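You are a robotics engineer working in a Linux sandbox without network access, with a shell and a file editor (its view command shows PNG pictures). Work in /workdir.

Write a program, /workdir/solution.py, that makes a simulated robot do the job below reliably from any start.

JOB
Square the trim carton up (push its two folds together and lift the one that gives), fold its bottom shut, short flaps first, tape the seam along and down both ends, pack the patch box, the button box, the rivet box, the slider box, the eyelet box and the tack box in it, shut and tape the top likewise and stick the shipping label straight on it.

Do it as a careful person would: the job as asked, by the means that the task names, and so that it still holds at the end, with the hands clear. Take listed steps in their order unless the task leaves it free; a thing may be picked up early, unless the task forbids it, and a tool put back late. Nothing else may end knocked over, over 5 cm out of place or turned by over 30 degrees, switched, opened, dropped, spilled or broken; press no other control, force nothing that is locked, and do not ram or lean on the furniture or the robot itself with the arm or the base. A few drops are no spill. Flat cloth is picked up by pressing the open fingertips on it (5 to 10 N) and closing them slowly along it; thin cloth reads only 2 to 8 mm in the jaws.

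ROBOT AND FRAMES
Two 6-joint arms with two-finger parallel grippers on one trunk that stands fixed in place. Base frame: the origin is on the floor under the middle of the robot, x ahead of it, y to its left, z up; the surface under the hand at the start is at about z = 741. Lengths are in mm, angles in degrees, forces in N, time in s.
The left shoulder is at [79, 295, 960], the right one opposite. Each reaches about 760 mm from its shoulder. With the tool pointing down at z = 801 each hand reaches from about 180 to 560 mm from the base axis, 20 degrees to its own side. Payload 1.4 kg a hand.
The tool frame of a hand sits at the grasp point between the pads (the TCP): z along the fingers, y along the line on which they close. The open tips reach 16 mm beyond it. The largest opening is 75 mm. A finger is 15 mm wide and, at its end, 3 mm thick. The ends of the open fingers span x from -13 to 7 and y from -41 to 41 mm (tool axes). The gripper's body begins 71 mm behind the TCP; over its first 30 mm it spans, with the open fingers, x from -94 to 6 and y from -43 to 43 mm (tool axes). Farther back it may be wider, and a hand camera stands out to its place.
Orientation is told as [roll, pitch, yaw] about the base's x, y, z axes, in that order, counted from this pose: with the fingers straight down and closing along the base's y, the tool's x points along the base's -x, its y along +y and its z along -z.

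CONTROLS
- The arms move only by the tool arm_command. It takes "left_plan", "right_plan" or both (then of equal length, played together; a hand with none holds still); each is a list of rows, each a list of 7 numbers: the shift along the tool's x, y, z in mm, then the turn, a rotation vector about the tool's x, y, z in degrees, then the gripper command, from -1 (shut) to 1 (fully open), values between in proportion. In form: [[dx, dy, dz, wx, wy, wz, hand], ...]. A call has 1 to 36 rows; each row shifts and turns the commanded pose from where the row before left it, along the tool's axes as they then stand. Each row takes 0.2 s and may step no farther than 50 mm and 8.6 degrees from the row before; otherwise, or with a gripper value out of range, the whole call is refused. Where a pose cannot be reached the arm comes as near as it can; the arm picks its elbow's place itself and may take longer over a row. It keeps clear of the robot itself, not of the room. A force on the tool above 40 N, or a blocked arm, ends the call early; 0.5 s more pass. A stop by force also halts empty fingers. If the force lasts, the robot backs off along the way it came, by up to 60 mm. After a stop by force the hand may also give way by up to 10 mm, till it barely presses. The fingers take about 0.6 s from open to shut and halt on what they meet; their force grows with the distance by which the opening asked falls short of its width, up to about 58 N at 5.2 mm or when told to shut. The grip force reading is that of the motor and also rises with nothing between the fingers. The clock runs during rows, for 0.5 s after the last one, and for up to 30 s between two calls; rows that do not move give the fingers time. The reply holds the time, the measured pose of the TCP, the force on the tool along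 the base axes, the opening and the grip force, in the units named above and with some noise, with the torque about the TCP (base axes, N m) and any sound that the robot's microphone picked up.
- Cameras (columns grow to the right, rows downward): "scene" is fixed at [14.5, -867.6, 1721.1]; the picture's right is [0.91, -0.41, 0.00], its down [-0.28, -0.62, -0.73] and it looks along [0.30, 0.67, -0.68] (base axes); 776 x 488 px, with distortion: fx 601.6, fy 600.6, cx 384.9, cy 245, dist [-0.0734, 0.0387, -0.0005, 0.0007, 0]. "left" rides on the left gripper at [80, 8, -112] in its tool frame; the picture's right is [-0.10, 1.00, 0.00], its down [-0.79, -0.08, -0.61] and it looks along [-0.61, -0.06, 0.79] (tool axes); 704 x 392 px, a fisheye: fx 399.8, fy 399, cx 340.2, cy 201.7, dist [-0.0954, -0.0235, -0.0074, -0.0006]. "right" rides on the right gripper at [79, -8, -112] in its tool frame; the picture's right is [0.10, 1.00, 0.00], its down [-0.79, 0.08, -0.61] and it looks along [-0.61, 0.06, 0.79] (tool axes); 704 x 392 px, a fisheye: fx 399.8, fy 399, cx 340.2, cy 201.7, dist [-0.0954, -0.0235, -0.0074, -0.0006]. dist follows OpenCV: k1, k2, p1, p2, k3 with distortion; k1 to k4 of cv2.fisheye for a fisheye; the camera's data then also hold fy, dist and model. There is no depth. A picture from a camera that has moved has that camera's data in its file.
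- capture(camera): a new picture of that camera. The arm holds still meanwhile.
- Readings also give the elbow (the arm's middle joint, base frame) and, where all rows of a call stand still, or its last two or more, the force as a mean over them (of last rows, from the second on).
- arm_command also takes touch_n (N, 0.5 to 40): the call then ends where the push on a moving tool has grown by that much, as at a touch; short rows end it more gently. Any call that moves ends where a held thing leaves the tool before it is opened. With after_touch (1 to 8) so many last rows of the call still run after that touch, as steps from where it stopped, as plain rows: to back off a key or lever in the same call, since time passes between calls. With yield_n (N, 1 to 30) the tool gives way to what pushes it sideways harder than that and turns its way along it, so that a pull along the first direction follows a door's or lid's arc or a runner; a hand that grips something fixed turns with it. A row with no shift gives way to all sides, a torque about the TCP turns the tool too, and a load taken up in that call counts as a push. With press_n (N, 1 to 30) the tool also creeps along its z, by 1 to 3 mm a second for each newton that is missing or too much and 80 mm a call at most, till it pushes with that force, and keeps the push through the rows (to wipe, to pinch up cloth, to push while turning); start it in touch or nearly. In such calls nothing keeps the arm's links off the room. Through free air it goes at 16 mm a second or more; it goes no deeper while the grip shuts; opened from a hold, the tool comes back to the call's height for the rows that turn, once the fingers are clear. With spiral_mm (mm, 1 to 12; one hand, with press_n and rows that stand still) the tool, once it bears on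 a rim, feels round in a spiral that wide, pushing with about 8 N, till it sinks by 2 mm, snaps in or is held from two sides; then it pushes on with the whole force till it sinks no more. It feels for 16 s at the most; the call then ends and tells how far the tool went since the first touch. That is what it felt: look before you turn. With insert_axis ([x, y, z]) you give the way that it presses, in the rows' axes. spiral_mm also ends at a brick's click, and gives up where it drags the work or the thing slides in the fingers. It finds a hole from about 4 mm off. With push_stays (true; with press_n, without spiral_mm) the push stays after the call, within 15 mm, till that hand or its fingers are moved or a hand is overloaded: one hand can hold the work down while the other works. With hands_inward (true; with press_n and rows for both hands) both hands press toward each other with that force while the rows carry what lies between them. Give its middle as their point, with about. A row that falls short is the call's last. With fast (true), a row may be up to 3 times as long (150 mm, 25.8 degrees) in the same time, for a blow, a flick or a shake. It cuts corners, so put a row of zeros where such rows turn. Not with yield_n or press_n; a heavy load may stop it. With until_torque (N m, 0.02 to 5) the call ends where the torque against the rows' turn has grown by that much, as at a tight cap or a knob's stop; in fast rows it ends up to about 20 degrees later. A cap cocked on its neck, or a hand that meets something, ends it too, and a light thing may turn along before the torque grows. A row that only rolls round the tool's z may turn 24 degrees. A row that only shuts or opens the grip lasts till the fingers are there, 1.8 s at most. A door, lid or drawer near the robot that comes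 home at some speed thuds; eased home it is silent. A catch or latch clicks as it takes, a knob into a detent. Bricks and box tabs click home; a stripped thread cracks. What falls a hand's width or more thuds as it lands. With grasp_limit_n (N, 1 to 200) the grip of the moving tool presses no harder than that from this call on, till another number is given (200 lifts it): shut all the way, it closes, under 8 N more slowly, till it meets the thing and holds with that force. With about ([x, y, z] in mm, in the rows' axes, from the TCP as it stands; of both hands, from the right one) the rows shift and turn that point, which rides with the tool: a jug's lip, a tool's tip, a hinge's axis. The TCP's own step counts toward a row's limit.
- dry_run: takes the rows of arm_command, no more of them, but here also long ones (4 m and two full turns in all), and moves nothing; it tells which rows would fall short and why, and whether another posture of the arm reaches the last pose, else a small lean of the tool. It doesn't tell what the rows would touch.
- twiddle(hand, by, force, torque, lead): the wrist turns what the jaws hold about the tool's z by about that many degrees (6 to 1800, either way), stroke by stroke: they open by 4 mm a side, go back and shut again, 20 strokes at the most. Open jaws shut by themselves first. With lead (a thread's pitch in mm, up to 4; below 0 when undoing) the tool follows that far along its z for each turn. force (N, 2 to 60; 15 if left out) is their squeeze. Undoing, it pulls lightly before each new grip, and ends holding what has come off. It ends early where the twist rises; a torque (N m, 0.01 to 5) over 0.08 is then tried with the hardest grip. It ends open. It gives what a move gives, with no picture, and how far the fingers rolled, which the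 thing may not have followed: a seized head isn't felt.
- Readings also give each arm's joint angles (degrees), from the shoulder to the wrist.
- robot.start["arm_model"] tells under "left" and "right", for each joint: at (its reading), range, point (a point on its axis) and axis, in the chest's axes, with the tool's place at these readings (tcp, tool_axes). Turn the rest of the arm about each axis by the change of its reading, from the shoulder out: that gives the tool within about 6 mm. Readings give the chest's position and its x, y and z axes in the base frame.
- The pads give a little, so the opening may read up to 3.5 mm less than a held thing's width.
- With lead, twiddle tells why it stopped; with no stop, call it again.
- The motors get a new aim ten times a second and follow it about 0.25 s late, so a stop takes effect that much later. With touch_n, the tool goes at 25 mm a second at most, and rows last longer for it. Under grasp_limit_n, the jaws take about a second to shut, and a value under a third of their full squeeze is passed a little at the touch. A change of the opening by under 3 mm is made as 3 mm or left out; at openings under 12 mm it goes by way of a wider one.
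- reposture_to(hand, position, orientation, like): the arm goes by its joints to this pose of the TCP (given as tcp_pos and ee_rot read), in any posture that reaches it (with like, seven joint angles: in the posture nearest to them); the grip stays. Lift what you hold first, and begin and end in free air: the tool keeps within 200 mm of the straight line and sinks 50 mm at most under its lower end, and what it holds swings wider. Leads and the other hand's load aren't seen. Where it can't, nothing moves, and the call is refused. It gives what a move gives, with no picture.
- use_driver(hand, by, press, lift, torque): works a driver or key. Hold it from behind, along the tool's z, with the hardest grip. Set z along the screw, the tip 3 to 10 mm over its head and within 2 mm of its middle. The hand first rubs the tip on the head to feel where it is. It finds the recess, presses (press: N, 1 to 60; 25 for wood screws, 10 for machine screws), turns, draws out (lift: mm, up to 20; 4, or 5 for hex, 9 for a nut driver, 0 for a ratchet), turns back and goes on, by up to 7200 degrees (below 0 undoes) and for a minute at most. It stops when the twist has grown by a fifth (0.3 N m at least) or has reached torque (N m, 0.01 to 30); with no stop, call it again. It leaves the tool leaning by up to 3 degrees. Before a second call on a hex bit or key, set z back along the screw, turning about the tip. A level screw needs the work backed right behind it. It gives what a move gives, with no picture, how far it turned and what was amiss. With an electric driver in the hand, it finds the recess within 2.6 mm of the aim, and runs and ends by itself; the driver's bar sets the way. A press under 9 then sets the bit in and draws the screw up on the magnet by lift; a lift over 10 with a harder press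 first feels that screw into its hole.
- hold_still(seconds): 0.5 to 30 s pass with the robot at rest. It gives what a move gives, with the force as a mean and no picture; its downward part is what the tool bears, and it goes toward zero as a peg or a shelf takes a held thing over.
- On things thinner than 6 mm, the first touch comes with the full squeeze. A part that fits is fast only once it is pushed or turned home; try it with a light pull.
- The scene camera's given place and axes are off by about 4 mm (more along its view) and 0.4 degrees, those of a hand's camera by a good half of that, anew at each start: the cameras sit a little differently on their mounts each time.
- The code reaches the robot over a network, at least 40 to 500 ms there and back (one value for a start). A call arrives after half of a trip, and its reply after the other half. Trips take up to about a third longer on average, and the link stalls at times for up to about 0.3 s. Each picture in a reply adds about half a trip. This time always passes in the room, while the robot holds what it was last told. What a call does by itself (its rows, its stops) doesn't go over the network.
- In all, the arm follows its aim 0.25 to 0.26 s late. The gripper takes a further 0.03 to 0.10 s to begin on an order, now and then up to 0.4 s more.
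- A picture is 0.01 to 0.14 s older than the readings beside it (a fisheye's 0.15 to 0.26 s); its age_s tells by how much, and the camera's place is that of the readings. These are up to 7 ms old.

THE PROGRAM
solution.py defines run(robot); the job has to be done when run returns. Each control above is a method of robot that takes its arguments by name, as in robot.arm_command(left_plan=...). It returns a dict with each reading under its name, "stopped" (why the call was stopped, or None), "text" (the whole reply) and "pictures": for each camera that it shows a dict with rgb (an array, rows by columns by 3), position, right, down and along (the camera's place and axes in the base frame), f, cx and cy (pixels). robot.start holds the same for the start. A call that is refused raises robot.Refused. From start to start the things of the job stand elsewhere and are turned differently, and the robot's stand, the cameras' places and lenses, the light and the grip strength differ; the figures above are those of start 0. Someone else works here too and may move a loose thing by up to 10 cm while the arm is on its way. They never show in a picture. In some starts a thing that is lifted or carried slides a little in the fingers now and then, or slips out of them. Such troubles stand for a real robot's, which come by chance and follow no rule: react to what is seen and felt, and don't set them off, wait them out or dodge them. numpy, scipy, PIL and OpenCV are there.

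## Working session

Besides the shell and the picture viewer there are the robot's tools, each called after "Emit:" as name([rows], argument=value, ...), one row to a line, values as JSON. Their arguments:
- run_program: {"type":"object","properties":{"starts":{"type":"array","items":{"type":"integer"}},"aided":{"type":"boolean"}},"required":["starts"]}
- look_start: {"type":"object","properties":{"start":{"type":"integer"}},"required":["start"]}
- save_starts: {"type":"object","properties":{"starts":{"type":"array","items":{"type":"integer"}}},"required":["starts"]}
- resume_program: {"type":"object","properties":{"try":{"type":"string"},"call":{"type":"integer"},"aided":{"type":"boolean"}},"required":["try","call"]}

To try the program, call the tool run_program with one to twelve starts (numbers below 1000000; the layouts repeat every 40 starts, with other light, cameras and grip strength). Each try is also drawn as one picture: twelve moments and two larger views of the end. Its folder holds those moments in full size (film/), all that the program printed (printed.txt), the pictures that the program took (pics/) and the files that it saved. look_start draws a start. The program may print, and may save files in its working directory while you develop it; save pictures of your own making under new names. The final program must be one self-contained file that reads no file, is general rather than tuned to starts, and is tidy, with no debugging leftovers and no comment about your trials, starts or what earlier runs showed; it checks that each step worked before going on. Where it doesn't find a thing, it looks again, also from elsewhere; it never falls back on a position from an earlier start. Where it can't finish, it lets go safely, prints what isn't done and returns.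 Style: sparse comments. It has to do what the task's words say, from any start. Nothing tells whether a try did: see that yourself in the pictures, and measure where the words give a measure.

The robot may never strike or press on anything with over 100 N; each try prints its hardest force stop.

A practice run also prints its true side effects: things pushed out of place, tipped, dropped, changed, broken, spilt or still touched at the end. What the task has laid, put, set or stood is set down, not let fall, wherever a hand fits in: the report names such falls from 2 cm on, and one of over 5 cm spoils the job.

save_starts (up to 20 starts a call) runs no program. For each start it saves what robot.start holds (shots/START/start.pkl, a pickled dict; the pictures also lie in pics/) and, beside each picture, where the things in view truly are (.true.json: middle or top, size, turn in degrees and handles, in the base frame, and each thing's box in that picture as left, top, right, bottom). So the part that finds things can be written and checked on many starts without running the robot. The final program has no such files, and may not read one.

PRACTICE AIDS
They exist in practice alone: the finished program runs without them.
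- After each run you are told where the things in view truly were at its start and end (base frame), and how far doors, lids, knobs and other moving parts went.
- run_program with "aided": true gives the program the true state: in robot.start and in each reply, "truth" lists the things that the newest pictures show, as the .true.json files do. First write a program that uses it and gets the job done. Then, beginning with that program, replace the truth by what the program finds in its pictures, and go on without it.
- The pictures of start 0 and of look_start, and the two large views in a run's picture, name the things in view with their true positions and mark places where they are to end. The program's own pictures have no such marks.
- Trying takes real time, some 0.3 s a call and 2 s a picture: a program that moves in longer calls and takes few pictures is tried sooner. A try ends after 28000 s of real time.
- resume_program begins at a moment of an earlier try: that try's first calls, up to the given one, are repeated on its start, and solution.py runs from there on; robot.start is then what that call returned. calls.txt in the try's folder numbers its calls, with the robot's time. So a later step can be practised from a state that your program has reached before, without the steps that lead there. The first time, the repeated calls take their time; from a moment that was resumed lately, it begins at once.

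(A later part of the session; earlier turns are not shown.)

```bash
cd /workdir && cat > tmp/e2.py <<'EOF'
from ed import *
sub('src/g_tape.py','''plan.gun(-175, -50, -3)], step=15)
        plan.roll((-155, -56, -3), (-138, -56, -3, 2), (-136, -56, -3, 5), level=True)
        plan.roll((-136, -42, -3, 5, 1),''','''plan.gun(-175, -45, -3)], step=15)
        plan.roll((-155, -51, -3), (-138, -51, -3, 2), (-136, -51, -3, 5), level=True)
        plan.roll((-136, -40, -3, 5, 1),''')
between('src/g_tape.py','        plan.roll((134, -36, 51, -6, -2)','        arms.go(left=plan.beside(0, 60))','''        plan.roll((134, -35, 51, -6, -2), (134, -46, 47, -6, -2))
        plan.cut = False
        for lean in range(42, 17, -4):
            if plan.cut:
                break
            plan.roll((134, -46, lean, -4, -1))
        plan.roll((134, -46, lean), (155, -46, lean), (170, -36, lean))
''')
between('src/g_tape.py','    def tape(self):',None,'''    def end_is_taped(self, s):
        """Looks at the end wall on a hand's side."""
        arms, carton = self.arms, self.carton
        out = carton.seam * SIGN[s]
        at = carton.top() + out * LONG - EZ * 45
        for far, up, aside, spin in itertools.product((140, 100, 60), (115, 175), (0, 60, -60, 120), (0, 40, -40, 80, -80, 120, -120)):
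            q = arms.gaze(s, at + out * far + EZ * up + carton.across * aside, at, spin)
            if q is not None and arms.kin[s].margin(q) > 5 and arms.clearance({OTHER[s]: arms.aim(OTHER[s]), s: q}, [s]) > 25:
                arms.travel(still=2, **{s: q})
                view = arms.picture(s)
                note("end", keep=("end", [view], carton, SIGN[s]))
                arms.travel(**{s: WATCH[0]})
                return not bare_end(view, carton, out)
        return True

    def tape(self):
        if not self.taped:
            if self.gun_room(-1, self.gun) < 4:
                self.ready_gun()
            if self.carton.flaps[[0, 2]].min() < 40:
                self.fold_long_flaps()
            self.settle(*self.taping_place(), 22, 6)
            rest = self.gun
            self.take_gun(-1)
            plan = Taping(self.arms, self.carton, self.gun_held)
            self.hold_flaps(plan)
            self.run_tape(plan)
            self.taped = True
            self.put_gun(rest)
        self.taped = self.watch().flaps[[0, 2]].min() >= 80 and all(map(self.end_is_taped, SIDES))
        if not self.taped:
            raise Failed("the tape does not hold along the seam and down both ends")
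        self.carton.flaps[[0, 2]], self.loose = 90, ()
''')
sub('src/d_see.py','''def find_flat_carton(views):''','''def bare_end(view, carton, out):
    """Whether the middle of an end wall is seen to lack tape, which is richer in colour than the card beside it."""
    points = np.array([[carton.top() + out * (LONG + BOARD) - EZ * down + carton.across * aside for aside in (-42, -12, -5, 5, 12, 42)]
                       for down in (14, 24, 34, 44)])
    rich = hsv(view.sample(points, blur(view.rgb, 1.5)) * view.gain)[1]
    seen = (evidence(view, 1, (points - view.p) @ view.R, LAYER["any"]) > 0.5).all(1)
    note("   support %s" % I(100 * (np.median(rich[:, 1:-1], 1) - rich[:, [0, -1]].min(1)) * seen))
    return (np.median(rich[:, 1:-1], 1) - rich[:, [0, -1]].min(1) < 0.1)[seen].any()


def find_flat_carton(views):''')
sub('src/g_tape.py','''                arms.travel(**{s: WATCH[0]})
                return not bare_end(view, carton, out)
''','''                arms.travel(**{s: WATCH[0]})
                note("bare %s" % bare_end(view, carton, out))
                return not bare_end(view, carton, out)
''')
EOF
cd tmp && python3 e2.py && cd .. && python3 - <<'EOF'
import json
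for x in map(json.loads, open('/workdir/runs/088_start5/state.txt')):
    if 617<=x['n']<=623: print(x['n'], x['last']['right_joint angles'], x['last']['right_tcp_pos'])
EOF
export OMP_NUM_THREADS=1 OPENBLAS_NUM_THREADS=1; cat stubs.py; echo 'def bare_end(*a): return False' >> stubs.py; ./allmock.sh "0 1 11 15"; ./report.sh "0 1 11 15" 5 "load-carton"
```

```text
617 [-44.8, 26.8, 0.0, 113.4, 25.8, 64.7, -69.0] [357.1, -547.5, 807.5]
618 [-37.6, 26.2, 0.0, 115.1, 14.1, 74.2, -35.4] [392.7, -530.3, 809.2]
619 [-37.7, 27.6, 0.0, 116.4, 6.2, 72.7, -34.9] [410.3, -538.4, 804.7]
620 [-37.7, 27.8, 0.0, 116.5, 6.0, 73.1, -34.9] [409.2, -539.6, 803.1]
621 [-37.8, 27.4, 0.0, 116.3, 6.4, 72.7, -34.8] [410.3, -539.4, 806.2]
622 [-43.1, 12.3, 0.0, 126.0, 13.3, 70.8, -39.6] [348.8, -531.2, 847.3]
623 [-43.1, 12.3, 0.0, 126.0, 13.3, 70.8, -39.6] [348.8, -531.2, 847.3]
623 [-43.1, 12.3, 0.0, 126.0, 13.3, 70.8, -39.6] [348.8, -531.2, 847.3]

def _lay(views):
    return int(np.argmin(np.linalg.norm(V(*LAYOUT["label"]) - seen(views)["shipping label"]["centre"][:2], axis=1)))
def _table(self, views):
    k = _lay(views); self.left, self.right, self.near = LAYOUT["edge"][k], LAYOUT["edge"][k] - 1340, LAYOUT["near"][k]
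Table.__init__ = _table
def find_leaflet(views):
    k = _lay(views); slope, half = turn(EY, -56.5), V(155, 211, 0)
    return block(V(LAYOUT["foot"][k], LAYOUT["edge"][k] - 600, TABLE) + slope @ V(half[0], 0, -70), half + V(10, 4, 73), slope)
def white_balance(views): return np.ones(3)
def fit_errors(kin, views): return {s: np.zeros(15) for s in SIDES}
def fit_carton(views, guess, loose=(), wide=False): return level(guess)
def find_flat_carton(views):
    t = seen(views).get("trim carton") or {"centre": [415, -97, 743], "yaw": -113}; R = lying(t["yaw"] + 90)
    return Carton((0, 0, 0), R, 2).rested(V(*t["centre"]) - R[:, 0] * SHORT, R)
def find_label(views, table):
    t = seen(views)["shipping label"]; return V(*t["centre"]), rz(wrap(t["yaw"] + 90, 180) + 180)
def fit_label(view, guess, feeder=False): return guess
def find_gun(views, table):
    T = seen(views); t = T.get("red tape gun")
    if t is None: t = {"yaw": -5, "handles": [[T["shipping label"]["centre"][0] * 0.6 + 70, max(-670, T["shipping label"]["centre"][1] - 200), 769]]}
    G = rz(t["yaw"]); return V(*t["handles"][0]) + G @ V(65, 0, 0), G
def fit_gun(view, guess): return guess
def find_box(views, name, table, others, tipped):
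    t = seen(views)[name]; return box_at((0, 0, BOXES[name] / 2), t["centre"][:2], t["yaw"])
def fit_box(view, name, guess, share=0): return guess
def in_carton(*a): return True
def showing(*a): return []
-- 0: mock ok, 1168 s (cpu 28)  sh5 400,-95,747 0 room 22
400,-95,747 0 room 22
400,-95,747 0 room 22 [22 22][7 5][23 25][29 30][14 14][10 11][27 23][22 23]
! #351 l:cam-carton5=6
! #352 l:cam-carton5=6
! #353 l:cam-carton5=6
! #368 l:cam-carton5=5
! #369 l:cam-carton5=6
-- 1: Failed: no free way for the arm carry>travel>travel> sh4 370,-95,747 0 room 22
370,-95,747 0 room 22
370,-95,747 0 room 22 [19 19][7 5][23 25][29 30][14 14][10 11][27 23][22 23]
! #336 l:cam-carton5=6
! #337 l:cam-carton5=6
! #338 l:cam-carton5=6
! #352 l:cam-carton5=7
! #353 l:cam-carton5=5 l:arm-carton7=-1
-- 11: mock ok, 1127 s (cpu 27)  sh3 310,-110,747 0 room 22
310,-110,747 0 room 22
310,-110,747 0 room 22 [28 28][7 5][23 25][29 30][14 14][10 11][27 23][22 23]
! #336 l:cam-carton5=8
! #338 l:cam-carton5=6
! #339 l:cam-carton5=6
! #340 l:cam-carton5=6
! #355 l:cam-carton5=7
-- 15: mock ok, 1239 s (cpu 29)  sh8 400,-95,747 0 room 22
400,-95,747 0 room 22 [18 18][7 5][23 25][29 30][14 14][10 11][27 23][22 23]
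! #36 l:cam-fixed0=5
! #37 l:cam-fixed0=5
! #38 l:cam-fixed0=5
! #82 l:finger-boxes4=6
! #83 l:finger-boxes4=5
```

```bash
cd /workdir && grep -v "^!.*load-carton" tmp/mock_1.txt | tail -22 | cut -c1-170; head -20 tmp/mock_1.txt | cut -c1-170; grep -A12 "== 18" runs/088_start1/log.txt | cut -c1-170
```

```text
  KEY #562 heard snap
#562 roll (170, -36, 34)
  KEY #563 heard snap
  KEY #564 heard snap
  KEY #565 heard snap
#572 gun 355,-495,769 45
#575 watch C 412,-52,794 yaw 52 up 0,0,100 sh 93 fl 90,95,90,95|90,95,90,95 e 80,52,45 58.9 sh 91 fl 90,95,90,0
#577 end
#578 bare False
#580 end
#581 bare False
== 17 tape the top: call 581, t=1008 (real 2)
#583 gun 355,-495,769 45
#586 gun 355,-495,769 45
#595 gun 475,-478,769 -5
== 18 put the tape gun back: call 595, t=1028 (real 0)
#595 clamp [27. 23.] ((-1, 50), (-1, -40))
#598 carry
#599 carry
#603 watch C 420,-25,794 yaw 37 up 0,0,100 sh 93 fl 90,95,90,95|90,95,90,95 e 88,79,45 43.9 sh 91 fl 90,95,90,0
#603 clamp [22. 23.] ((-1, 0), (-1, 30))

after call 604   File "/built.py", line 2174, in carry_out
    step()
  File "/built.py", line 2124, in lay_label
    self.bring((420, 0), upright(-15))
  File "/built.py", line 1633, in bring
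    self.carry(clamp)
  File "/built.py", line 1612, in carry
    arms.travel(grip=SHUT, **{s: way[0] for s, way in poses([(clamp.start, 35, 0)]).items()})
  File "/built.py", line 484, in travel
    self.travel(speed, margin, grips[s], still, **{s: q})
  File "/built.py", line 488, in travel
    raise Failed("no free way for the arm")
Failed: no free way for the arm

#30 survey
#30 patch box found 456,438,759 -52 h36 e 0,0,1 0.0 tilt 0
#30 button box found 512,243,758 -115 h34 e 0,0,1 0.0 tilt 0
#30 rivet box found 247,388,756 -45 h30 e 0,0,1 0.0 tilt 0
#30 slider box found 533,341,756 -175 h30 e 0,0,1 0.0 tilt 0
#30 eyelet box found 378,281,755 -123 h28 e 0,0,1 -0.0 tilt 0
== 18 put the tape gun back: call 604, t=1160 (real 22)
#604 clamp [29. 22.] ((-1, 45), (-1, -45))
#607 carry | l 471,33,812 F -6,-6,3 | r 351,-108,812 F 6,7,3
#608 carry | l 495,39,810 F -7,-8,-1 | r 351,-79,810 F 8,9,-2
#612 watch C 420,-22,794 yaw 38 up 0,0,100 sh 93 fl 90,93,90,96|90,96,90,98 e 0,1,1 -0.2 sh 1 fl 0,0,0,1 sup 37,0,67
#612 clamp [20. 21.] ((-1, -5), (-1, 30))
#615 carry | l 390,113,816 F 1,-7,4 | r 443,-135,811 F -2,7,3
#616 carry | l 457,128,816 F -2,-11,-4 | r 394,-120,811 F 7,14,-7
#620 watch C 420,7,794 yaw -14 up 0,0,100 sh 91 fl 90,93,90,96|90,96,90,98 e 0,3,1 -0.1 sh -1 fl 0,0,0,1 sup 32,0,81
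#623 label 564,-270,816 178 e 3,-2,1 -0.6 tilt 0 sup 37,99,50
#638 label 379,21,846 -102 e -2,2,-3 1.5 tilt 0 sup 37,92,97
#647 label 379,19,846 -102 e 0,2,0 1.5 tilt 0 sup 42,100,100
== 19 lay the label on: call 647, t=1251 (real 113)
```

```bash
cd /workdir && cat > t3.py <<'EOF'
def run(robot):
    job = mkjob(robot); a = job.arms
    play(job, 0, 0); job.boxes = {}; job.mind_boxes()
    for pl, yaw in (((420, -25), 37), ((415, -35), 37), ((420, -25), 42), ((430, -20), 33)):
      a.travel(left=WATCH[0], right=WATCH[0], grip=OPEN)
      job.expect(Carton(V(0,0,0), upright(yaw), 93, (90,95)*4).rested(pl, upright(yaw)))
      room, c = job.clamp(0, (420, 0), upright(-15))
      qs = {s: a.solve(s, *c.hand(s, c.start, *how, 35)[0][:2]) for s, how in zip(SIDES, c.how)}
      for g in (OPEN, SHUT):
        a.grip = dict.fromkeys(SIDES, g); full = a.room; out = []
        for k in full:
            if full[k]: a.room = {k: full[k]}; out.append("%s %d" % (k, a.clearance(qs, SIDES)))
        a.room = full; print("!", g, room, c.how, out)
EOF
export OMP_NUM_THREADS=1 OPENBLAS_NUM_THREADS=1; DRY=1 S=1 python3 mk.py t3.py
```

```text
mock ok, 47 s (cpu 2)
== 0 look the table over: call 30, t=43 (real 1)
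! 1.0 22.11989199001755 ((-1, 0), (-1, 30)) ['table 39', 'fixed 25', 'leaflet 94', 'feeder -1', 'gun 78', 'carton 5']
! -1.0 22.11989199001755 ((-1, 0), (-1, 30)) ['table 59', 'fixed 25', 'leaflet 119', 'feeder 23', 'gun 78', 'carton 35']
! 1.0 21.65844611939275 ((-1, 0), (-1, 30)) ['table 39', 'fixed 22', 'leaflet 98', 'feeder -3', 'gun 71', 'carton 5']
! -1.0 21.65844611939275 ((-1, 0), (-1, 30)) ['table 59', 'fixed 22', 'leaflet 123', 'feeder 20', 'gun 71', 'carton 35']
! 1.0 18.117111773066142 ((-1, 0), (-1, 35)) ['table 39', 'fixed 19', 'leaflet 89', 'feeder 4', 'gun 72', 'carton 5']
! -1.0 18.117111773066142 ((-1, 0), (-1, 35)) ['table 59', 'fixed 19', 'leaflet 114', 'feeder 21', 'gun 72', 'carton 35']
! 1.0 23.018061425126575 ((-1, 5), (-1, 30)) ['table 39', 'fixed 28', 'leaflet 96', 'feeder -2', 'gun 83', 'carton 5']
! -1.0 23.018061425126575 ((-1, 5), (-1, 30)) ['table 59', 'fixed 28', 'leaflet 121', 'feeder 22', 'gun 83', 'carton 35']
```

```bash
cd /workdir && cat > tmp/e3.py <<'EOF'
from ed import *
sub('src/b_arms.py','''        curve = curve or self.route(goals, margin / 2, 500)
''','''        if curve is None:
            self.go(rows=3, **{s: (*self.cmd[s], grips[s]) for s in goals})
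            curve = self.route(goals, margin / 2, 500)
''')
sub('src/z_run.py','''        except (Failed, job.arms.robot.Refused) as error:''','''        except Exception as error:''')
EOF
cd tmp && python3 e3.py && cd .. && cat > final.py <<'EOF'
"""Builds the tidy solution.py from src/."""
import glob, re, ast, sys
src = "".join(open(f).read() for f in sorted(glob.glob("/workdir/src/*.py")))
src = "".join(l for l in src.splitlines(True) if not re.match(r"\s+note\(", l))
tree = ast.parse(src)
words = re.findall(r"[A-Za-z_]\w*", src)
names = [n.name for n in ast.walk(tree) if isinstance(n, (ast.FunctionDef, ast.ClassDef))] + [n.id for n in ast.walk(tree) if isinstance(n, ast.Name) and isinstance(n.ctx, ast.Store)] + [n.attr for n in ast.walk(tree) if isinstance(n, ast.Attribute) and isinstance(n.ctx, ast.Store)] + [a.asname or a.name for n in ast.walk(tree) if isinstance(n, (ast.Import, ast.ImportFrom)) for a in n.names]
print("unused:", sorted({n for n in names if words.count(n) < 2}), "dev:", [w for w in ("note", "REC", "I", "truth", "open", "pickle") if re.search(r"\b%s[(.\"]" % w, src)])
print(src.count("\n"), "lines; longest", max(map(len, src.splitlines())))
open(sys.argv[1] if len(sys.argv) > 1 else "/workdir/solution.py", "w").write(src)
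EOF
python3 final.py tmp/final_try.py; export OMP_NUM_THREADS=1 OPENBLAS_NUM_THREADS=1; ./allmock.sh "1 2 4 8 9 10 12 13 14 18"; ./report.sh "1 2 4 8 9 10 12 13 14 18" 0 | grep "^--" | cut -c1-100; NOMOCK=1 python3 mk.py t1.py
```

```text
unused: ['hit', 'to_rpy'] dev: []
2164 lines; longest 167
-- 1: mock ok, 1160 s (cpu 28)  sh4 370,-95,747 0 room 22
-- 2: mock ok, 1145 s (cpu 27)  sh4 385,-95,747 0 room 22
-- 4: mock ok, 1209 s (cpu 29)  sh7 400,-95,747 0 room 22
-- 8: mock ok, 1193 s (cpu 29)  sh5 310,-110,747 0 room 22
-- 9: mock ok, 1177 s (cpu 29)  sh5 385,-95,747 0 room 22
-- 10: mock ok, 1165 s (cpu 29)  sh4 385,-110,747 0 room 25
-- 12: mock ok, 1220 s (cpu 30)  sh7 370,-95,747 0 room 21
-- 13: mock ok, 1173 s (cpu 28)  sh5 370,-95,747 0 room 22
-- 14: mock ok, 1199 s (cpu 30)  sh6 310,-110,747 0 room 22
-- 18: mock ok, 1143 s (cpu 28)  sh3 355,-110,747 0 room 24
```

Emit:
run_program(starts=[2,4,8,9,10,12,13,14,18,57], aided=true)

```text
start 2: the program ran to its end; ended at 1611 s after 757 calls; force stops 0; side effects: none; picture: runs/090_start2/film.png
truly, at the start (base frame, mm): trim carton middle [453.0, 23.0, 743.0], turned -85.0 degrees; patch box middle [511.0, 215.0, 758.0], turned 114.0 degrees; trim carton inside top [408.0, 19.0, 829.0], turned -85.0 degrees; button box middle [377.0, 221.0, 757.0], turned -176.0 degrees; rivet box middle [315.0, 308.0, 755.0], turned 86.0 degrees; slider box middle [503.0, 320.0, 755.0], turned -102.0 degrees; eyelet box middle [622.0, 213.0, 754.0], turned -16.0 degrees; tack box middle [385.0, 351.0, 754.0], turned -140.0 degrees; shipping label middle [538.0, -352.0, 815.0], turned -94.0 degrees; trim carton front bottom flap middle [359.0, 15.0, 743.0], turned to 0.0 degrees (shut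 90.0, open 0.0); trim carton left bottom flap middle [360.0, 51.0, 750.0], turned to 0.0 degrees (shut 90.0, open 0.0); trim carton back bottom flap middle [373.0, -154.0, 753.0], turned to 0.0 degrees (shut 90.0, open 0.0); trim carton right bottom flap middle [379.0, -189.0, 746.0], turned to -0.0 degrees (shut 90.0, open 0.0); trim carton left wall middle [450.0, 58.0, 750.0], turned to 2.0 degrees (shut 90.0, open 0.0); trim carton back wall middle [466.0, -146.0, 753.0], turned to 178.0 degrees (shut 90.0, open 0.0); trim carton right wall middle [469.0, -182.0, 746.0], turned to 2.0 degrees (shut 90.0, open 0.0)
truly, at the end (base frame, mm): trim carton middle [504.0, -17.0, 793.0], turned -104.0 degrees; shipping label middle [373.0, 10.0, 846.0], turned -14.0 degrees; trim carton right top flap middle [399.0, -76.0, 835.0], turned to 96.2 degrees (shut 90.0, open 0.0); trim carton back top flap middle [376.0, 7.0, 844.0], turned to 90.3 degrees (shut 90.0, open 0.0); trim carton left top flap middle [439.0, 76.0, 836.0], turned to 95.2 degrees (shut 90.0, open 0.0); trim carton right wall middle [390.0, -118.0, 793.0], turned to 87.7 degrees (shut 90.0, open 0.0); trim carton back wall middle [334.0, 17.0, 793.0], turned to 92.3 degrees (shut 90.0, open 0.0); trim carton left wall middle [447.0, 118.0, 793.0], turned to 87.7 degrees (shut 90.0, open 0.0); trim carton front top flap middle [462.0, -7.0, 844.0], turned to 90.3 degrees (shut 90.0, open 0.0)
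truly, parts that move: trim carton front bottom flap turns from 90 (shut) to 0 (open) degrees: 0 at the start, -1.1 to 90.5 on the way, 90 at the end; trim carton left bottom flap turns from 90 (shut) to 0 (open) degrees: 0 at the start, 0 to 168.7 on the way, 95.2 at the end; trim carton back bottom flap turns from 90 (shut) to 0 (open) degrees: 0 at the start, -2.6 to 90.5 on the way, 90 at the end; trim carton right bottom flap turns from 90 (shut) to 0 (open) degrees: -0 at the start, -0 to 161 on the way, 89.7 at the end; trim carton left wall turns from 90 (shut) to 0 (open) degrees: 2 at the start, 2 to 135 on the way, 87.7 at the end; trim carton back wall turns from 90 (shut) to 0 (open) degrees: 178 at the start, 45 to 178 on the way, 92.3 at the end; trim carton right wall turns from 90 (shut) to 0 (open) degrees: 2 at the start, 2 to 135 on the way, 87.7 at the end; trim carton back top flap turns from 90 (shut) to 0 (open) degrees: 0 at the start, -1 to 90.5 on the way, 90.3 at the end

start 4: the program ran to its end; ended at 1581 s after 758 calls; force stops 0; side effects: none; picture: runs/090_start4/film.png
truly, at the start (base frame, mm): trim carton middle [383.0, -156.0, 743.0], turned -87.0 degrees; patch box middle [352.0, 107.0, 758.0], turned -91.0 degrees; trim carton inside top [339.0, -159.0, 829.0], turned -87.0 degrees; button box middle [420.0, 200.0, 757.0], turned 48.0 degrees; rivet box middle [263.0, 120.0, 755.0], turned 94.0 degrees; slider box middle [604.0, 83.0, 755.0], turned -53.0 degrees; eyelet box middle [646.0, 258.0, 754.0], turned -143.0 degrees; tack box middle [450.0, 108.0, 754.0], turned 40.0 degrees; shipping label middle [528.0, -514.0, 815.0], turned -80.0 degrees; trim carton left bottom flap middle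 [292.0, -126.0, 750.0], turned to 0.0 degrees (shut 90.0, open 0.0); trim carton front bottom flap middle [289.0, -161.0, 743.0], turned to 0.0 degrees (shut 90.0, open 0.0); trim carton left wall middle [381.0, -121.0, 750.0], turned to 2.0 degrees (shut 90.0, open 0.0); trim carton back bottom flap middle [298.0, -331.0, 753.0], turned to 0.0 degrees (shut 90.0, open 0.0); trim carton back wall middle [391.0, -326.0, 753.0], turned to 178.0 degrees (shut 90.0, open 0.0); trim carton left top flap middle [471.0, -117.0, 750.0], turned to 0.0 degrees (shut 90.0, open 0.0); trim carton front top flap middle [477.0, -152.0, 743.0], turned to 0.0 degrees (shut 90.0, open 0.0)
truly, at the end (base frame, mm): trim carton middle [505.0, -17.0, 793.0], turned -105.0 degrees; shipping label middle [375.0, 13.0, 846.0], turned -13.0 degrees; trim carton right top flap middle [399.0, -74.0, 835.0], turned to 96.8 degrees (shut 90.0, open 0.0); trim carton back top flap middle [377.0, 10.0, 844.0], turned to 90.3 degrees (shut 90.0, open 0.0); trim carton left top flap middle [442.0, 78.0, 837.0], turned to 94.8 degrees (shut 90.0, open 0.0); trim carton right wall middle [389.0, -116.0, 793.0], turned to 87.7 degrees (shut 90.0, open 0.0); trim carton back wall middle [335.0, 21.0, 793.0], turned to 92.3 degrees (shut 90.0, open 0.0); trim carton front top flap middle [463.0, -6.0, 844.0], turned to 90.3 degrees (shut 90.0, open 0.0); trim carton left wall middle [451.0, 120.0, 793.0], turned to 87.7 degrees (shut 90.0, open 0.0); trim carton front bottom flap middle [463.0, -6.0, 743.0], turned to 90.0 degrees (shut 90.0, open 0.0)
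truly, parts that move: trim carton left bottom flap turns from 90 (shut) to 0 (open) degrees: 0 at the start, 0 to 161.2 on the way, 90.4 at the end; trim carton front bottom flap turns from 90 (shut) to 0 (open) degrees: 0 at the start, -1.5 to 90.4 on the way, 90 at the end; trim carton left wall turns from 90 (shut) to 0 (open) degrees: 2 at the start, 2 to 135 on the way, 87.7 at the end; trim carton back bottom flap turns from 90 (shut) to 0 (open) degrees: 0 at the start, 0 to 90.5 on the way, 90 at the end; trim carton back wall turns from 90 (shut) to 0 (open) degrees: 178 at the start, 45 to 178 on the way, 92.3 at the end; trim carton left top flap turns from 90 (shut) to 0 (open) degrees: 0 at the start, 0 to 162.4 on the way, 94.8 at the end; trim carton front top flap turns from 90 (shut) to 0 (open) degrees: 0 at the start, 0 to 90.4 on the way, 90.3 at the end; trim carton back top flap turns from 90 (shut) to 0 (open) degrees: 0 at the start, -2 to 90.5 on the way, 90.3 at the end

start 8: the program ran to its end; ended at 406 s after 195 calls; force stops 0; side effects: none; picture: runs/090_start8/film.png
truly, at the start (base frame, mm): trim carton middle [328.0, -55.0, 743.0], turned -86.0 degrees; patch box middle [538.0, 180.0, 758.0], turned -111.0 degrees; trim carton inside top [284.0, -58.0, 829.0], turned -86.0 degrees; button box middle [229.0, 138.0, 758.0], turned 151.0 degrees; rivet box middle [507.0, 343.0, 755.0], turned -122.0 degrees; slider box middle [345.0, 192.0, 755.0], turned 60.0 degrees; eyelet box middle [276.0, 301.0, 754.0], turned -40.0 degrees; tack box middle [565.0, -18.0, 755.0], turned 16.0 degrees; shipping label middle [450.0, -415.0, 815.0], turned -90.0 degrees; trim carton front bottom flap middle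 [235.0, -61.0, 743.0], turned to 0.0 degrees (shut 90.0, open 0.0); trim carton left bottom flap middle [237.0, -25.0, 750.0], turned to 0.0 degrees (shut 90.0, open 0.0); trim carton left wall middle [326.0, -20.0, 750.0], turned to 2.0 degrees (shut 90.0, open 0.0); trim carton back bottom flap middle [245.0, -230.0, 753.0], turned to 0.0 degrees (shut 90.0, open 0.0); trim carton back wall middle [339.0, -224.0, 753.0], turned to 178.0 degrees (shut 90.0, open 0.0); trim carton left top flap middle [416.0, -14.0, 750.0], turned to 0.0 degrees (shut 90.0, open 0.0); trim carton front top flap middle [422.0, -49.0, 743.0], turned to 0.0 degrees (shut 90.0, open 0.0)
truly, at the end (base frame, mm): trim carton middle [328.0, -55.0, 743.0], turned -86.0 degrees; patch box middle [538.0, 180.0, 758.0], turned -111.0 degrees; trim carton inside top [284.0, -58.0, 829.0], turned -86.0 degrees; button box middle [229.0, 138.0, 758.0], turned 151.0 degrees; rivet box middle [507.0, 343.0, 755.0], turned -122.0 degrees; slider box middle [345.0, 192.0, 755.0], turned 60.0 degrees; eyelet box middle [276.0, 301.0, 754.0], turned -40.0 degrees; tack box middle [565.0, -18.0, 755.0], turned 16.0 degrees; shipping label middle [450.0, -415.0, 815.0], turned -90.0 degrees; trim carton left bottom flap middle [237.0, -25.0, 750.0], turned to 0.0 degrees (shut 90.0, open 0.0); trim carton left wall middle [326.0, -20.0, 750.0], turned to 2.0 degrees (shut 90.0, open 0.0); trim carton front bottom flap middle [235.0, -61.0, 743.0], turned to 0.0 degrees (shut 90.0, open 0.0); trim carton left top flap middle [416.0, -14.0, 750.0], turned to 0.0 degrees (shut 90.0, open 0.0); trim carton front top flap middle [422.0, -49.0, 743.0], turned to 0.0 degrees (shut 90.0, open 0.0); folded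 small jeans middle [303.0, 878.0, 779.0], turned -179.0 degrees; trim carton back bottom flap middle [245.0, -230.0, 753.0], turned to 0.0 degrees (shut 90.0, open 0.0)
truly, parts that move: trim carton front bottom flap turns from 90 (shut) to 0 (open) degrees: 0 at the start, 0 to 0 on the way, 0 at the end; trim carton left bottom flap turns from 90 (shut) to 0 (open) degrees: 0 at the start, 0 to 0 on the way, 0 at the end; trim carton left wall turns from 90 (shut) to 0 (open) degrees: 2 at the start, 2 to 2 on the way, 2 at the end; trim carton back bottom flap turns from 90 (shut) to 0 (open) degrees: 0 at the start, 0 to 0 on the way, 0 at the end; trim carton back wall turns from 90 (shut) to 0 (open) degrees: 178 at the start, 178 to 178 on the way, 178 at the end; trim carton left top flap turns from 90 (shut) to 0 (open) degrees: 0 at the start, 0 to 0 on the way, 0 at the end; trim carton front top flap turns from 90 (shut) to 0 (open) degrees: 0 at the start, 0 to 0 on the way, 0 at the end; trim carton back top flap turns from 90 (shut) to 0 (open) degrees: 0 at the start, 0 to 0 on the way, 0 at the end

start 9: the program ran to its end; ended at 1563 s after 766 calls; force stops 0; side effects: none; picture: runs/090_start9/film.png
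truly, at the start (base frame, mm): trim carton middle [369.0, -14.0, 743.0], turned -104.0 degrees; patch box middle [495.0, 460.0, 758.0], turned 147.0 degrees; trim carton inside top [326.0, -3.0, 829.0], turned -104.0 degrees; button box middle [303.0, 292.0, 757.0], turned 35.0 degrees; rivet box middle [440.0, 270.0, 755.0], turned 159.0 degrees; slider box middle [338.0, 199.0, 756.0], turned -100.0 degrees; eyelet box middle [248.0, 182.0, 755.0], turned -26.0 degrees; tack box middle [582.0, -1.0, 754.0], turned 1.0 degrees; shipping label middle [571.0, -299.0, 815.0], turned -116.0 degrees; trim carton front bottom flap middle [278.0, 9.0, 743.0], turned to 0.0 degrees (shut 90.0, open 0.0); trim carton left bottom flap middle [291.0, 42.0, 750.0], turned to 0.0 degrees (shut 90.0, open 0.0); trim carton left wall middle [378.0, 20.0, 750.0], turned to 2.0 degrees (shut 90.0, open 0.0); trim carton back bottom flap middle [236.0, -155.0, 753.0], turned to 0.0 degrees (shut 90.0, open 0.0); trim carton back wall middle [327.0, -179.0, 753.0], turned to 178.0 degrees (shut 90.0, open 0.0); trim carton right bottom flap middle [231.0, -190.0, 746.0], turned to -0.0 degrees (shut 90.0, open 0.0); trim carton right wall middle [318.0, -213.0, 746.0], turned to 2.0 degrees (shut 90.0, open 0.0)
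truly, at the end (base frame, mm): trim carton middle [508.0, -12.0, 793.0], turned -102.0 degrees; shipping label middle [381.0, 15.0, 846.0], turned -12.0 degrees; trim carton right top flap middle [405.0, -74.0, 836.0], turned to 95.0 degrees (shut 90.0, open 0.0); trim carton back top flap middle [379.0, 8.0, 844.0], turned to 90.3 degrees (shut 90.0, open 0.0); trim carton left top flap middle [440.0, 80.0, 836.0], turned to 95.1 degrees (shut 90.0, open 0.0); trim carton right wall middle [398.0, -117.0, 793.0], turned to 87.7 degrees (shut 90.0, open 0.0); trim carton back wall middle [337.0, 17.0, 793.0], turned to 92.3 degrees (shut 90.0, open 0.0); trim carton left wall middle [447.0, 122.0, 793.0], turned to 87.7 degrees (shut 90.0, open 0.0); trim carton front top flap middle [466.0, -3.0, 844.0], turned to 90.3 degrees (shut 90.0, open 0.0); trim carton left bottom flap middle [440.0, 79.0, 746.0], turned to 89.7 degrees (shut 90.0, open 0.0)
truly, parts that move: trim carton front bottom flap turns from 90 (shut) to 0 (open) degrees: 0 at the start, -1.4 to 90.4 on the way, 90 at the end; trim carton left bottom flap turns from 90 (shut) to 0 (open) degrees: 0 at the start, 0 to 163.5 on the way, 89.7 at the end; trim carton left wall turns from 90 (shut) to 0 (open) degrees: 2 at the start, 2 to 135 on the way, 87.7 at the end; trim carton back bottom flap turns from 90 (shut) to 0 (open) degrees: 0 at the start, 0 to 90.5 on the way, 90 at the end; trim carton back wall turns from 90 (shut) to 0 (open) degrees: 178 at the start, 45 to 178 on the way, 92.3 at the end; trim carton right bottom flap turns from 90 (shut) to 0 (open) degrees: -0 at the start, -0 to 161.5 on the way, 94.4 at the end; trim carton right wall turns from 90 (shut) to 0 (open) degrees: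 2 at the start, 2 to 135 on the way, 87.7 at the end; trim carton front top flap turns from 90 (shut) to 0 (open) degrees: 0 at the start, 0 to 90.4 on the way, 90.3 at the end

start 10: the program ran to its end; ended at 1467 s after 716 calls; force stops 0; side effects: none; picture: runs/090_start10/film.png
truly, at the start (base frame, mm): trim carton middle [455.0, -32.0, 743.0], turned -99.0 degrees; patch box middle [311.0, 314.0, 758.0], turned -26.0 degrees; trim carton inside top [411.0, -25.0, 829.0], turned -99.0 degrees; button box middle [631.0, 198.0, 757.0], turned -42.0 degrees; rivet box middle [488.0, 338.0, 755.0], turned -135.0 degrees; slider box middle [515.0, 255.0, 755.0], turned 17.0 degrees; eyelet box middle [321.0, 188.0, 754.0], turned 6.0 degrees; tack box middle [406.0, 292.0, 754.0], turned -110.0 degrees; shipping label middle [529.0, -416.0, 815.0], turned -82.0 degrees; trim carton front bottom flap middle [362.0, -17.0, 743.0], turned to 0.0 degrees (shut 90.0, open 0.0); trim carton left bottom flap middle [372.0, 17.0, 750.0], turned to 0.0 degrees (shut 90.0, open 0.0); trim carton back bottom flap middle [336.0, -185.0, 753.0], turned to 0.0 degrees (shut 90.0, open 0.0); trim carton right bottom flap middle [335.0, -221.0, 746.0], turned to -0.0 degrees (shut 90.0, open 0.0); trim carton left wall middle [460.0, 3.0, 750.0], turned to 2.0 degrees (shut 90.0, open 0.0); trim carton back wall middle [429.0, -200.0, 753.0], turned to 178.0 degrees (shut 90.0, open 0.0); trim carton right wall middle [423.0, -235.0, 746.0], turned to 2.0 degrees (shut 90.0, open 0.0)
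truly, at the end (base frame, mm): trim carton middle [503.0, -17.0, 793.0], turned -104.0 degrees; shipping label middle [374.0, 9.0, 846.0], turned -15.0 degrees; trim carton right top flap middle [397.0, -75.0, 836.0], turned to 95.8 degrees (shut 90.0, open 0.0); trim carton back top flap middle [375.0, 8.0, 844.0], turned to 90.3 degrees (shut 90.0, open 0.0); trim carton left top flap middle [439.0, 77.0, 837.0], turned to 94.3 degrees (shut 90.0, open 0.0); trim carton right wall middle [388.0, -117.0, 793.0], turned to 87.7 degrees (shut 90.0, open 0.0); trim carton back wall middle [333.0, 19.0, 793.0], turned to 92.3 degrees (shut 90.0, open 0.0); trim carton front top flap middle [461.0, -7.0, 844.0], turned to 90.3 degrees (shut 90.0, open 0.0); trim carton left wall middle [447.0, 119.0, 793.0], turned to 87.7 degrees (shut 90.0, open 0.0); trim carton right bottom flap middle [397.0, -75.0, 746.0], turned to 89.7 degrees (shut 90.0, open 0.0)
truly, parts that move: trim carton front bottom flap turns from 90 (shut) to 0 (open) degrees: 0 at the start, -1 to 90.5 on the way, 90 at the end; trim carton left bottom flap turns from 90 (shut) to 0 (open) degrees: 0 at the start, 0 to 169.7 on the way, 95.7 at the end; trim carton back bottom flap turns from 90 (shut) to 0 (open) degrees: 0 at the start, 0 to 90.5 on the way, 90 at the end; trim carton right bottom flap turns from 90 (shut) to 0 (open) degrees: -0 at the start, -0 to 159.8 on the way, 89.7 at the end; trim carton left wall turns from 90 (shut) to 0 (open) degrees: 2 at the start, 2 to 135 on the way, 87.7 at the end; trim carton back wall turns from 90 (shut) to 0 (open) degrees: 178 at the start, 45 to 178 on the way, 92.3 at the end; trim carton right wall turns from 90 (shut) to 0 (open) degrees: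 2 at the start, 2 to 135 on the way, 87.7 at the end; trim carton left top flap turns from 90 (shut) to 0 (open) degrees: 0 at the start, 0 to 161.9 on the way, 94.3 at the end

start 12: the program ran to its end; ended at 1659 s after 857 calls; force stops 7, the hardest at 45 N; side effects: none; picture: runs/090_start12/film.png
truly, at the start (base frame, mm): trim carton middle [459.0, -84.0, 743.0], turned -83.0 degrees; patch box middle [545.0, 222.0, 758.0], turned -107.0 degrees; trim carton inside top [415.0, -89.0, 829.0], turned -83.0 degrees; button box middle [434.0, 199.0, 757.0], turned 160.0 degrees; rivet box middle [348.0, 204.0, 755.0], turned 75.0 degrees; slider box middle [401.0, 287.0, 755.0], turned -178.0 degrees; eyelet box middle [615.0, -11.0, 755.0], turned 99.0 degrees; tack box middle [625.0, 65.0, 755.0], turned -139.0 degrees; shipping label middle [498.0, -456.0, 815.0], turned -94.0 degrees; trim carton front bottom flap middle [366.0, -95.0, 743.0], turned to 0.0 degrees (shut 90.0, open 0.0); trim carton left bottom flap middle [365.0, -60.0, 750.0], turned to 0.0 degrees (shut 90.0, open 0.0); trim carton back bottom flap middle [387.0, -264.0, 753.0], turned to 0.0 degrees (shut 90.0, open 0.0); trim carton left wall middle [455.0, -49.0, 750.0], turned to 2.0 degrees (shut 90.0, open 0.0); trim carton right bottom flap middle [395.0, -298.0, 746.0], turned to -0.0 degrees (shut 90.0, open 0.0); trim carton back wall middle [480.0, -252.0, 753.0], turned to 178.0 degrees (shut 90.0, open 0.0); trim carton right wall middle [484.0, -287.0, 746.0], turned to 2.0 degrees (shut 90.0, open 0.0)
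truly, at the end (base frame, mm): trim carton middle [351.0, 138.0, 793.0], turned -33.0 degrees; tack box middle [290.0, 38.0, 822.0], turned 148.0 degrees; shipping label middle [499.0, -456.0, 815.0], turned -94.0 degrees; label feeder middle [559.0, -461.0, 777.0], turned -94.0 degrees; red tape gun middle [523.0, -295.0, 770.0], turned 54.0 degrees; folded small jeans middle [353.0, 828.0, 779.0], turned -179.0 degrees; folded small jeans middle [359.0, 819.0, 753.0], turned 179.0 degrees; trim carton right wall middle [409.0, -3.0, 793.0], turned to 87.7 degrees (shut 90.0, open 0.0); carton leaflet middle [778.0, -106.0, 873.0], turned -91.0 degrees; trim carton right top flap middle [372.0, 19.0, 835.0], turned to 96.4 degrees (shut 90.0, open 0.0); trim carton right bottom flap middle [372.0, 19.0, 750.0], turned to 93.9 degrees (shut 90.0, open 0.0); trim carton back wall middle [262.0, -11.0, 793.0], turned to 92.3 degrees (shut 90.0, open 0.0); barb box middle [508.0, 785.0, 753.0], turned -94.0 degrees; trim carton back top flap middle [278.0, 13.0, 876.0], turned to 42.7 degrees (shut 90.0, open 0.0)
truly, parts that move: trim carton front bottom flap turns from 90 (shut) to 0 (open) degrees: 0 at the start, -0.8 to 90.4 on the way, 90 at the end; trim carton left bottom flap turns from 90 (shut) to 0 (open) degrees: 0 at the start, 0 to 162.6 on the way, 90.6 at the end; trim carton back bottom flap turns from 90 (shut) to 0 (open) degrees: 0 at the start, -2.2 to 90.5 on the way, 90.1 at the end; trim carton left wall turns from 90 (shut) to 0 (open) degrees: 2 at the start, 2 to 135 on the way, 87.7 at the end; trim carton right bottom flap turns from 90 (shut) to 0 (open) degrees: -0 at the start, -0 to 160.6 on the way, 93.9 at the end; trim carton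 back wall turns from 90 (shut) to 0 (open) degrees: 178 at the start, 45 to 178 on the way, 92.3 at the end; trim carton right wall turns from 90 (shut) to 0 (open) degrees: 2 at the start, 2 to 135 on the way, 87.7 at the end; trim carton left top flap turns from 90 (shut) to 0 (open) degrees: 0 at the start, 0 to 163.2 on the way, 94.9 at the end

start 13: the program ran to its end; ended at 1434 s after 698 calls; force stops 0; side effects: none; picture: runs/090_start13/film.png
truly, at the start (base frame, mm): trim carton middle [416.0, 47.0, 743.0], turned -83.0 degrees; patch box middle [462.0, 240.0, 759.0], turned 47.0 degrees; trim carton inside top [372.0, 41.0, 829.0], turned -83.0 degrees; button box middle [692.0, 176.0, 757.0], turned -91.0 degrees; rivet box middle [700.0, 280.0, 755.0], turned -112.0 degrees; slider box middle [357.0, 374.0, 755.0], turned -65.0 degrees; eyelet box middle [572.0, 490.0, 754.0], turned -60.0 degrees; tack box middle [600.0, 352.0, 754.0], turned 18.0 degrees; shipping label middle [558.0, -303.0, 815.0], turned -96.0 degrees; trim carton front bottom flap middle [323.0, 35.0, 743.0], turned to 0.0 degrees (shut 90.0, open 0.0); trim carton back bottom flap middle [346.0, -133.0, 753.0], turned to 0.0 degrees (shut 90.0, open 0.0); trim carton left bottom flap middle [323.0, 70.0, 750.0], turned to 0.0 degrees (shut 90.0, open 0.0); trim carton right bottom flap middle [354.0, -168.0, 746.0], turned to -0.0 degrees (shut 90.0, open 0.0); trim carton back wall middle [439.0, -121.0, 753.0], turned to 178.0 degrees (shut 90.0, open 0.0); trim carton left wall middle [412.0, 82.0, 750.0], turned to 2.0 degrees (shut 90.0, open 0.0); trim carton right wall middle [443.0, -156.0, 746.0], turned to 2.0 degrees (shut 90.0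, open 0.0)
truly, at the end (base frame, mm): trim carton middle [507.0, -17.0, 793.0], turned -105.0 degrees; shipping label middle [375.0, 13.0, 846.0], turned -14.0 degrees; trim carton right top flap middle [401.0, -74.0, 835.0], turned to 96.7 degrees (shut 90.0, open 0.0); trim carton back top flap middle [379.0, 10.0, 844.0], turned to 90.3 degrees (shut 90.0, open 0.0); trim carton left top flap middle [443.0, 78.0, 836.0], turned to 95.0 degrees (shut 90.0, open 0.0); trim carton right wall middle [391.0, -116.0, 793.0], turned to 87.7 degrees (shut 90.0, open 0.0); trim carton back wall middle [337.0, 21.0, 793.0], turned to 92.3 degrees (shut 90.0, open 0.0); trim carton front top flap middle [465.0, -6.0, 844.0], turned to 90.3 degrees (shut 90.0, open 0.0); trim carton left wall middle [452.0, 120.0, 793.0], turned to 87.7 degrees (shut 90.0, open 0.0)
truly, parts that move: trim carton front bottom flap turns from 90 (shut) to 0 (open) degrees: 0 at the start, -1.4 to 90.4 on the way, 90 at the end; trim carton back bottom flap turns from 90 (shut) to 0 (open) degrees: 0 at the start, -2.1 to 90.5 on the way, 90 at the end; trim carton left bottom flap turns from 90 (shut) to 0 (open) degrees: 0 at the start, 0 to 163.3 on the way, 92.1 at the end; trim carton right bottom flap turns from 90 (shut) to 0 (open) degrees: -0 at the start, -0 to 161 on the way, 92.5 at the end; trim carton back wall turns from 90 (shut) to 0 (open) degrees: 178 at the start, 45 to 178 on the way, 92.3 at the end; trim carton left wall turns from 90 (shut) to 0 (open) degrees: 2 at the start, 2 to 135 on the way, 87.7 at the end; trim carton right wall turns from 90 (shut) to 0 (open) degrees: 2 at the start, 2 to 135 on the way, 87.7 at the end; trim carton back top flap turns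 from 90 (shut) to 0 (open) degrees: 0 at the start, -0.7 to 90.5 on the way, 90.3 at the end

start 14: the program ran to its end; ended at 1406 s after 711 calls; force stops 0; side effects: none; picture: runs/090_start14/film.png
truly, at the start (base frame, mm): trim carton middle [318.0, -86.0, 743.0], turned -78.0 degrees; patch box middle [576.0, 189.0, 758.0], turned 171.0 degrees; trim carton inside top [274.0, -95.0, 829.0], turned -78.0 degrees; button box middle [408.0, 261.0, 757.0], turned 136.0 degrees; rivet box middle [432.0, 160.0, 755.0], turned 122.0 degrees; slider box middle [387.0, 357.0, 755.0], turned -134.0 degrees; eyelet box middle [572.0, -55.0, 755.0], turned -44.0 degrees; tack box middle [575.0, 283.0, 754.0], turned 133.0 degrees; shipping label middle [450.0, -465.0, 815.0], turned -90.0 degrees; trim carton left wall middle [311.0, -52.0, 750.0], turned to 2.0 degrees (shut 90.0, open 0.0); trim carton left bottom flap middle [223.0, -70.0, 750.0], turned to 0.0 degrees (shut 90.0, open 0.0); trim carton front bottom flap middle [226.0, -105.0, 743.0], turned to 0.0 degrees (shut 90.0, open 0.0); trim carton left top flap middle [399.0, -33.0, 750.0], turned to 0.0 degrees (shut 90.0, open 0.0); trim carton front top flap middle [410.0, -67.0, 743.0], turned to 0.0 degrees (shut 90.0, open 0.0); trim carton back wall middle [353.0, -252.0, 753.0], turned to 178.0 degrees (shut 90.0, open 0.0); trim carton back bottom flap middle [261.0, -271.0, 753.0], turned to 0.0 degrees (shut 90.0, open 0.0)
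truly, at the end (base frame, mm): trim carton middle [506.0, -16.0, 793.0], turned -104.0 degrees; shipping label middle [377.0, 14.0, 846.0], turned -15.0 degrees; trim carton back top flap middle [378.0, 8.0, 844.0], turned to 90.3 degrees (shut 90.0, open 0.0); trim carton right top flap middle [401.0, -75.0, 835.0], turned to 97.2 degrees (shut 90.0, open 0.0); trim carton left top flap middle [441.0, 77.0, 839.0], turned to 91.4 degrees (shut 90.0, open 0.0); trim carton back wall middle [336.0, 19.0, 793.0], turned to 92.3 degrees (shut 90.0, open 0.0); trim carton right wall middle [392.0, -117.0, 793.0], turned to 87.7 degrees (shut 90.0, open 0.0); trim carton left wall middle [450.0, 120.0, 793.0], turned to 87.7 degrees (shut 90.0, open 0.0); trim carton front top flap middle [464.0, -6.0, 844.0], turned to 90.2 degrees (shut 90.0, open 0.0); trim carton front bottom flap middle [464.0, -6.0, 743.0], turned to 90.0 degrees (shut 90.0, open 0.0)
truly, parts that move: trim carton left wall turns from 90 (shut) to 0 (open) degrees: 2 at the start, 2 to 135 on the way, 87.7 at the end; trim carton left bottom flap turns from 90 (shut) to 0 (open) degrees: 0 at the start, 0 to 163.1 on the way, 90.7 at the end; trim carton front bottom flap turns from 90 (shut) to 0 (open) degrees: 0 at the start, -0.7 to 90.4 on the way, 90 at the end; trim carton left top flap turns from 90 (shut) to 0 (open) degrees: 0 at the start, 0 to 157.6 on the way, 91.4 at the end; trim carton front top flap turns from 90 (shut) to 0 (open) degrees: 0 at the start, 0 to 90.3 on the way, 90.2 at the end; trim carton back wall turns from 90 (shut) to 0 (open) degrees: 178 at the start, 45 to 178 on the way, 92.3 at the end; trim carton back bottom flap turns from 90 (shut) to 0 (open) degrees: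 0 at the start, 0 to 90.5 on the way, 90 at the end; trim carton back top flap turns from 90 (shut) to 0 (open) degrees: 0 at the start, -0.7 to 90.5 on the way, 90.3 at the end

start 18: the program ran to its end; ended at 1456 s after 741 calls; force stops 0; side effects: none; picture: runs/090_start18/film.png
truly, at the start (base frame, mm): trim carton middle [313.0, 43.0, 743.0], turned -87.0 degrees; patch box middle [592.0, 93.0, 758.0], turned -125.0 degrees; trim carton inside top [268.0, 41.0, 829.0], turned -87.0 degrees; button box middle [339.0, 318.0, 757.0], turned 113.0 degrees; rivet box middle [425.0, 262.0, 755.0], turned 68.0 degrees; slider box middle [246.0, 385.0, 755.0], turned -112.0 degrees; eyelet box middle [523.0, 315.0, 754.0], turned -140.0 degrees; tack box middle [605.0, 199.0, 754.0], turned 75.0 degrees; shipping label middle [516.0, -362.0, 815.0], turned -82.0 degrees; trim carton back bottom flap middle [227.0, -132.0, 753.0], turned to 0.0 degrees (shut 90.0, open 0.0); trim carton back wall middle [321.0, -127.0, 753.0], turned to 178.0 degrees (shut 90.0, open 0.0); trim carton front bottom flap middle [219.0, 38.0, 743.0], turned to 0.0 degrees (shut 90.0, open 0.0); trim carton left bottom flap middle [221.0, 73.0, 750.0], turned to 0.0 degrees (shut 90.0, open 0.0); trim carton left wall middle [311.0, 78.0, 750.0], turned to 2.0 degrees (shut 90.0, open 0.0); trim carton back top flap middle [415.0, -123.0, 753.0], turned to 0.0 degrees (shut 90.0, open 0.0); trim carton front top flap middle [407.0, 47.0, 743.0], turned to 0.0 degrees (shut 90.0, open 0.0)
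truly, at the end (base frame, mm): trim carton middle [501.0, -15.0, 793.0], turned -105.0 degrees; shipping label middle [372.0, 13.0, 846.0], turned -16.0 degrees; trim carton back top flap middle [374.0, 12.0, 844.0], turned to 90.3 degrees (shut 90.0, open 0.0); trim carton right top flap middle [395.0, -72.0, 835.0], turned to 96.6 degrees (shut 90.0, open 0.0); trim carton left top flap middle [438.0, 80.0, 837.0], turned to 94.1 degrees (shut 90.0, open 0.0); trim carton back wall middle [332.0, 23.0, 793.0], turned to 92.3 degrees (shut 90.0, open 0.0); trim carton right wall middle [386.0, -114.0, 793.0], turned to 87.7 degrees (shut 90.0, open 0.0); trim carton left wall middle [447.0, 122.0, 793.0], turned to 87.7 degrees (shut 90.0, open 0.0); trim carton front top flap middle [460.0, -4.0, 844.0], turned to 90.1 degrees (shut 90.0, open 0.0)
truly, parts that move: trim carton back bottom flap turns from 90 (shut) to 0 (open) degrees: 0 at the start, 0 to 90.5 on the way, 90 at the end; trim carton back wall turns from 90 (shut) to 0 (open) degrees: 178 at the start, 45 to 178 on the way, 92.3 at the end; trim carton front bottom flap turns from 90 (shut) to 0 (open) degrees: 0 at the start, -0.7 to 90.4 on the way, 90 at the end; trim carton left bottom flap turns from 90 (shut) to 0 (open) degrees: 0 at the start, 0 to 165.8 on the way, 93.1 at the end; trim carton left wall turns from 90 (shut) to 0 (open) degrees: 2 at the start, 2 to 135 on the way, 87.7 at the end; trim carton back top flap turns from 90 (shut) to 0 (open) degrees: 0 at the start, -1.7 to 90.5 on the way, 90.3 at the end; trim carton front top flap turns from 90 (shut) to 0 (open) degrees: 0 at the start, 0 to 90.4 on the way, 90.1 at the end; trim carton left top flap turns from 90 (shut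) to 0 (open) degrees: 0 at the start, 0 to 162.4 on the way, 94.1 at the end

start 57: the program ran to its end; ended at 1778 s after 815 calls; force stops 0; side effects: none; picture: runs/090_start57/film.png
truly, at the start (base frame, mm): trim carton middle [509.0, -104.0, 743.0], turned -123.0 degrees; patch box middle [380.0, 255.0, 758.0], turned -159.0 degrees; trim carton inside top [471.0, -80.0, 829.0], turned -123.0 degrees; button box middle [561.0, 365.0, 757.0], turned -151.0 degrees; rivet box middle [478.0, 339.0, 755.0], turned -78.0 degrees; slider box middle [577.0, 179.0, 755.0], turned 23.0 degrees; eyelet box middle [429.0, 156.0, 754.0], turned 123.0 degrees; tack box middle [681.0, 181.0, 754.0], turned -18.0 degrees; shipping label middle [671.0, -459.0, 815.0], turned -118.0 degrees; trim carton back bottom flap middle [338.0, -196.0, 753.0], turned to 0.0 degrees (shut 90.0, open 0.0); trim carton right bottom flap middle [322.0, -227.0, 746.0], turned to -0.0 degrees (shut 90.0, open 0.0); trim carton front bottom flap middle [430.0, -53.0, 743.0], turned to 0.0 degrees (shut 90.0, open 0.0); trim carton left bottom flap middle [452.0, -26.0, 750.0], turned to 0.0 degrees (shut 90.0, open 0.0); trim carton back wall middle [416.0, -247.0, 753.0], turned to 178.0 degrees (shut 90.0, open 0.0); trim carton left wall middle [528.0, -75.0, 750.0], turned to 2.0 degrees (shut 90.0, open 0.0); trim carton back top flap middle [495.0, -298.0, 753.0], turned to 0.0 degrees (shut 90.0, open 0.0)
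truly, at the end (base frame, mm): trim carton middle [506.0, -15.0, 793.0], turned -103.0 degrees; shipping label middle [376.0, 10.0, 846.0], turned -14.0 degrees; trim carton back top flap middle [378.0, 8.0, 844.0], turned to 90.3 degrees (shut 90.0, open 0.0); trim carton right top flap middle [402.0, -75.0, 836.0], turned to 95.9 degrees (shut 90.0, open 0.0); trim carton left top flap middle [440.0, 78.0, 836.0], turned to 95.4 degrees (shut 90.0, open 0.0); trim carton back wall middle [336.0, 17.0, 793.0], turned to 92.2 degrees (shut 90.0, open 0.0); trim carton right wall middle [394.0, -118.0, 793.0], turned to 87.8 degrees (shut 90.0, open 0.0); trim carton left wall middle [448.0, 120.0, 793.0], turned to 87.8 degrees (shut 90.0, open 0.0); trim carton front top flap middle [464.0, -5.0, 844.0], turned to 90.3 degrees (shut 90.0, open 0.0); trim carton left bottom flap middle [440.0, 78.0, 748.0], turned to 92.0 degrees (shut 90.0, open 0.0); trim carton front bottom flap middle [464.0, -5.0, 743.0], turned to 90.0 degrees (shut 90.0, open 0.0)
truly, parts that move: trim carton back bottom flap turns from 90 (shut) to 0 (open) degrees: 0 at the start, 0 to 90.5 on the way, 90 at the end; trim carton right bottom flap turns from 90 (shut) to 0 (open) degrees: -0 at the start, -0 to 160.7 on the way, 89.7 at the end; trim carton front bottom flap turns from 90 (shut) to 0 (open) degrees: 0 at the start, -0.5 to 90.4 on the way, 90 at the end; trim carton left bottom flap turns from 90 (shut) to 0 (open) degrees: 0 at the start, 0 to 162.6 on the way, 92 at the end; trim carton back wall turns from 90 (shut) to 0 (open) degrees: 178 at the start, 45 to 178 on the way, 92.2 at the end; trim carton left wall turns from 90 (shut) to 0 (open) degrees: 2 at the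 start, 2 to 135 on the way, 87.8 at the end; trim carton back top flap turns from 90 (shut) to 0 (open) degrees: 0 at the start, -1.4 to 90.4 on the way, 90.3 at the end; trim carton front top flap turns from 90 (shut) to 0 (open) degrees: 0 at the start, 0 to 90.4 on the way, 90.3 at the end
```

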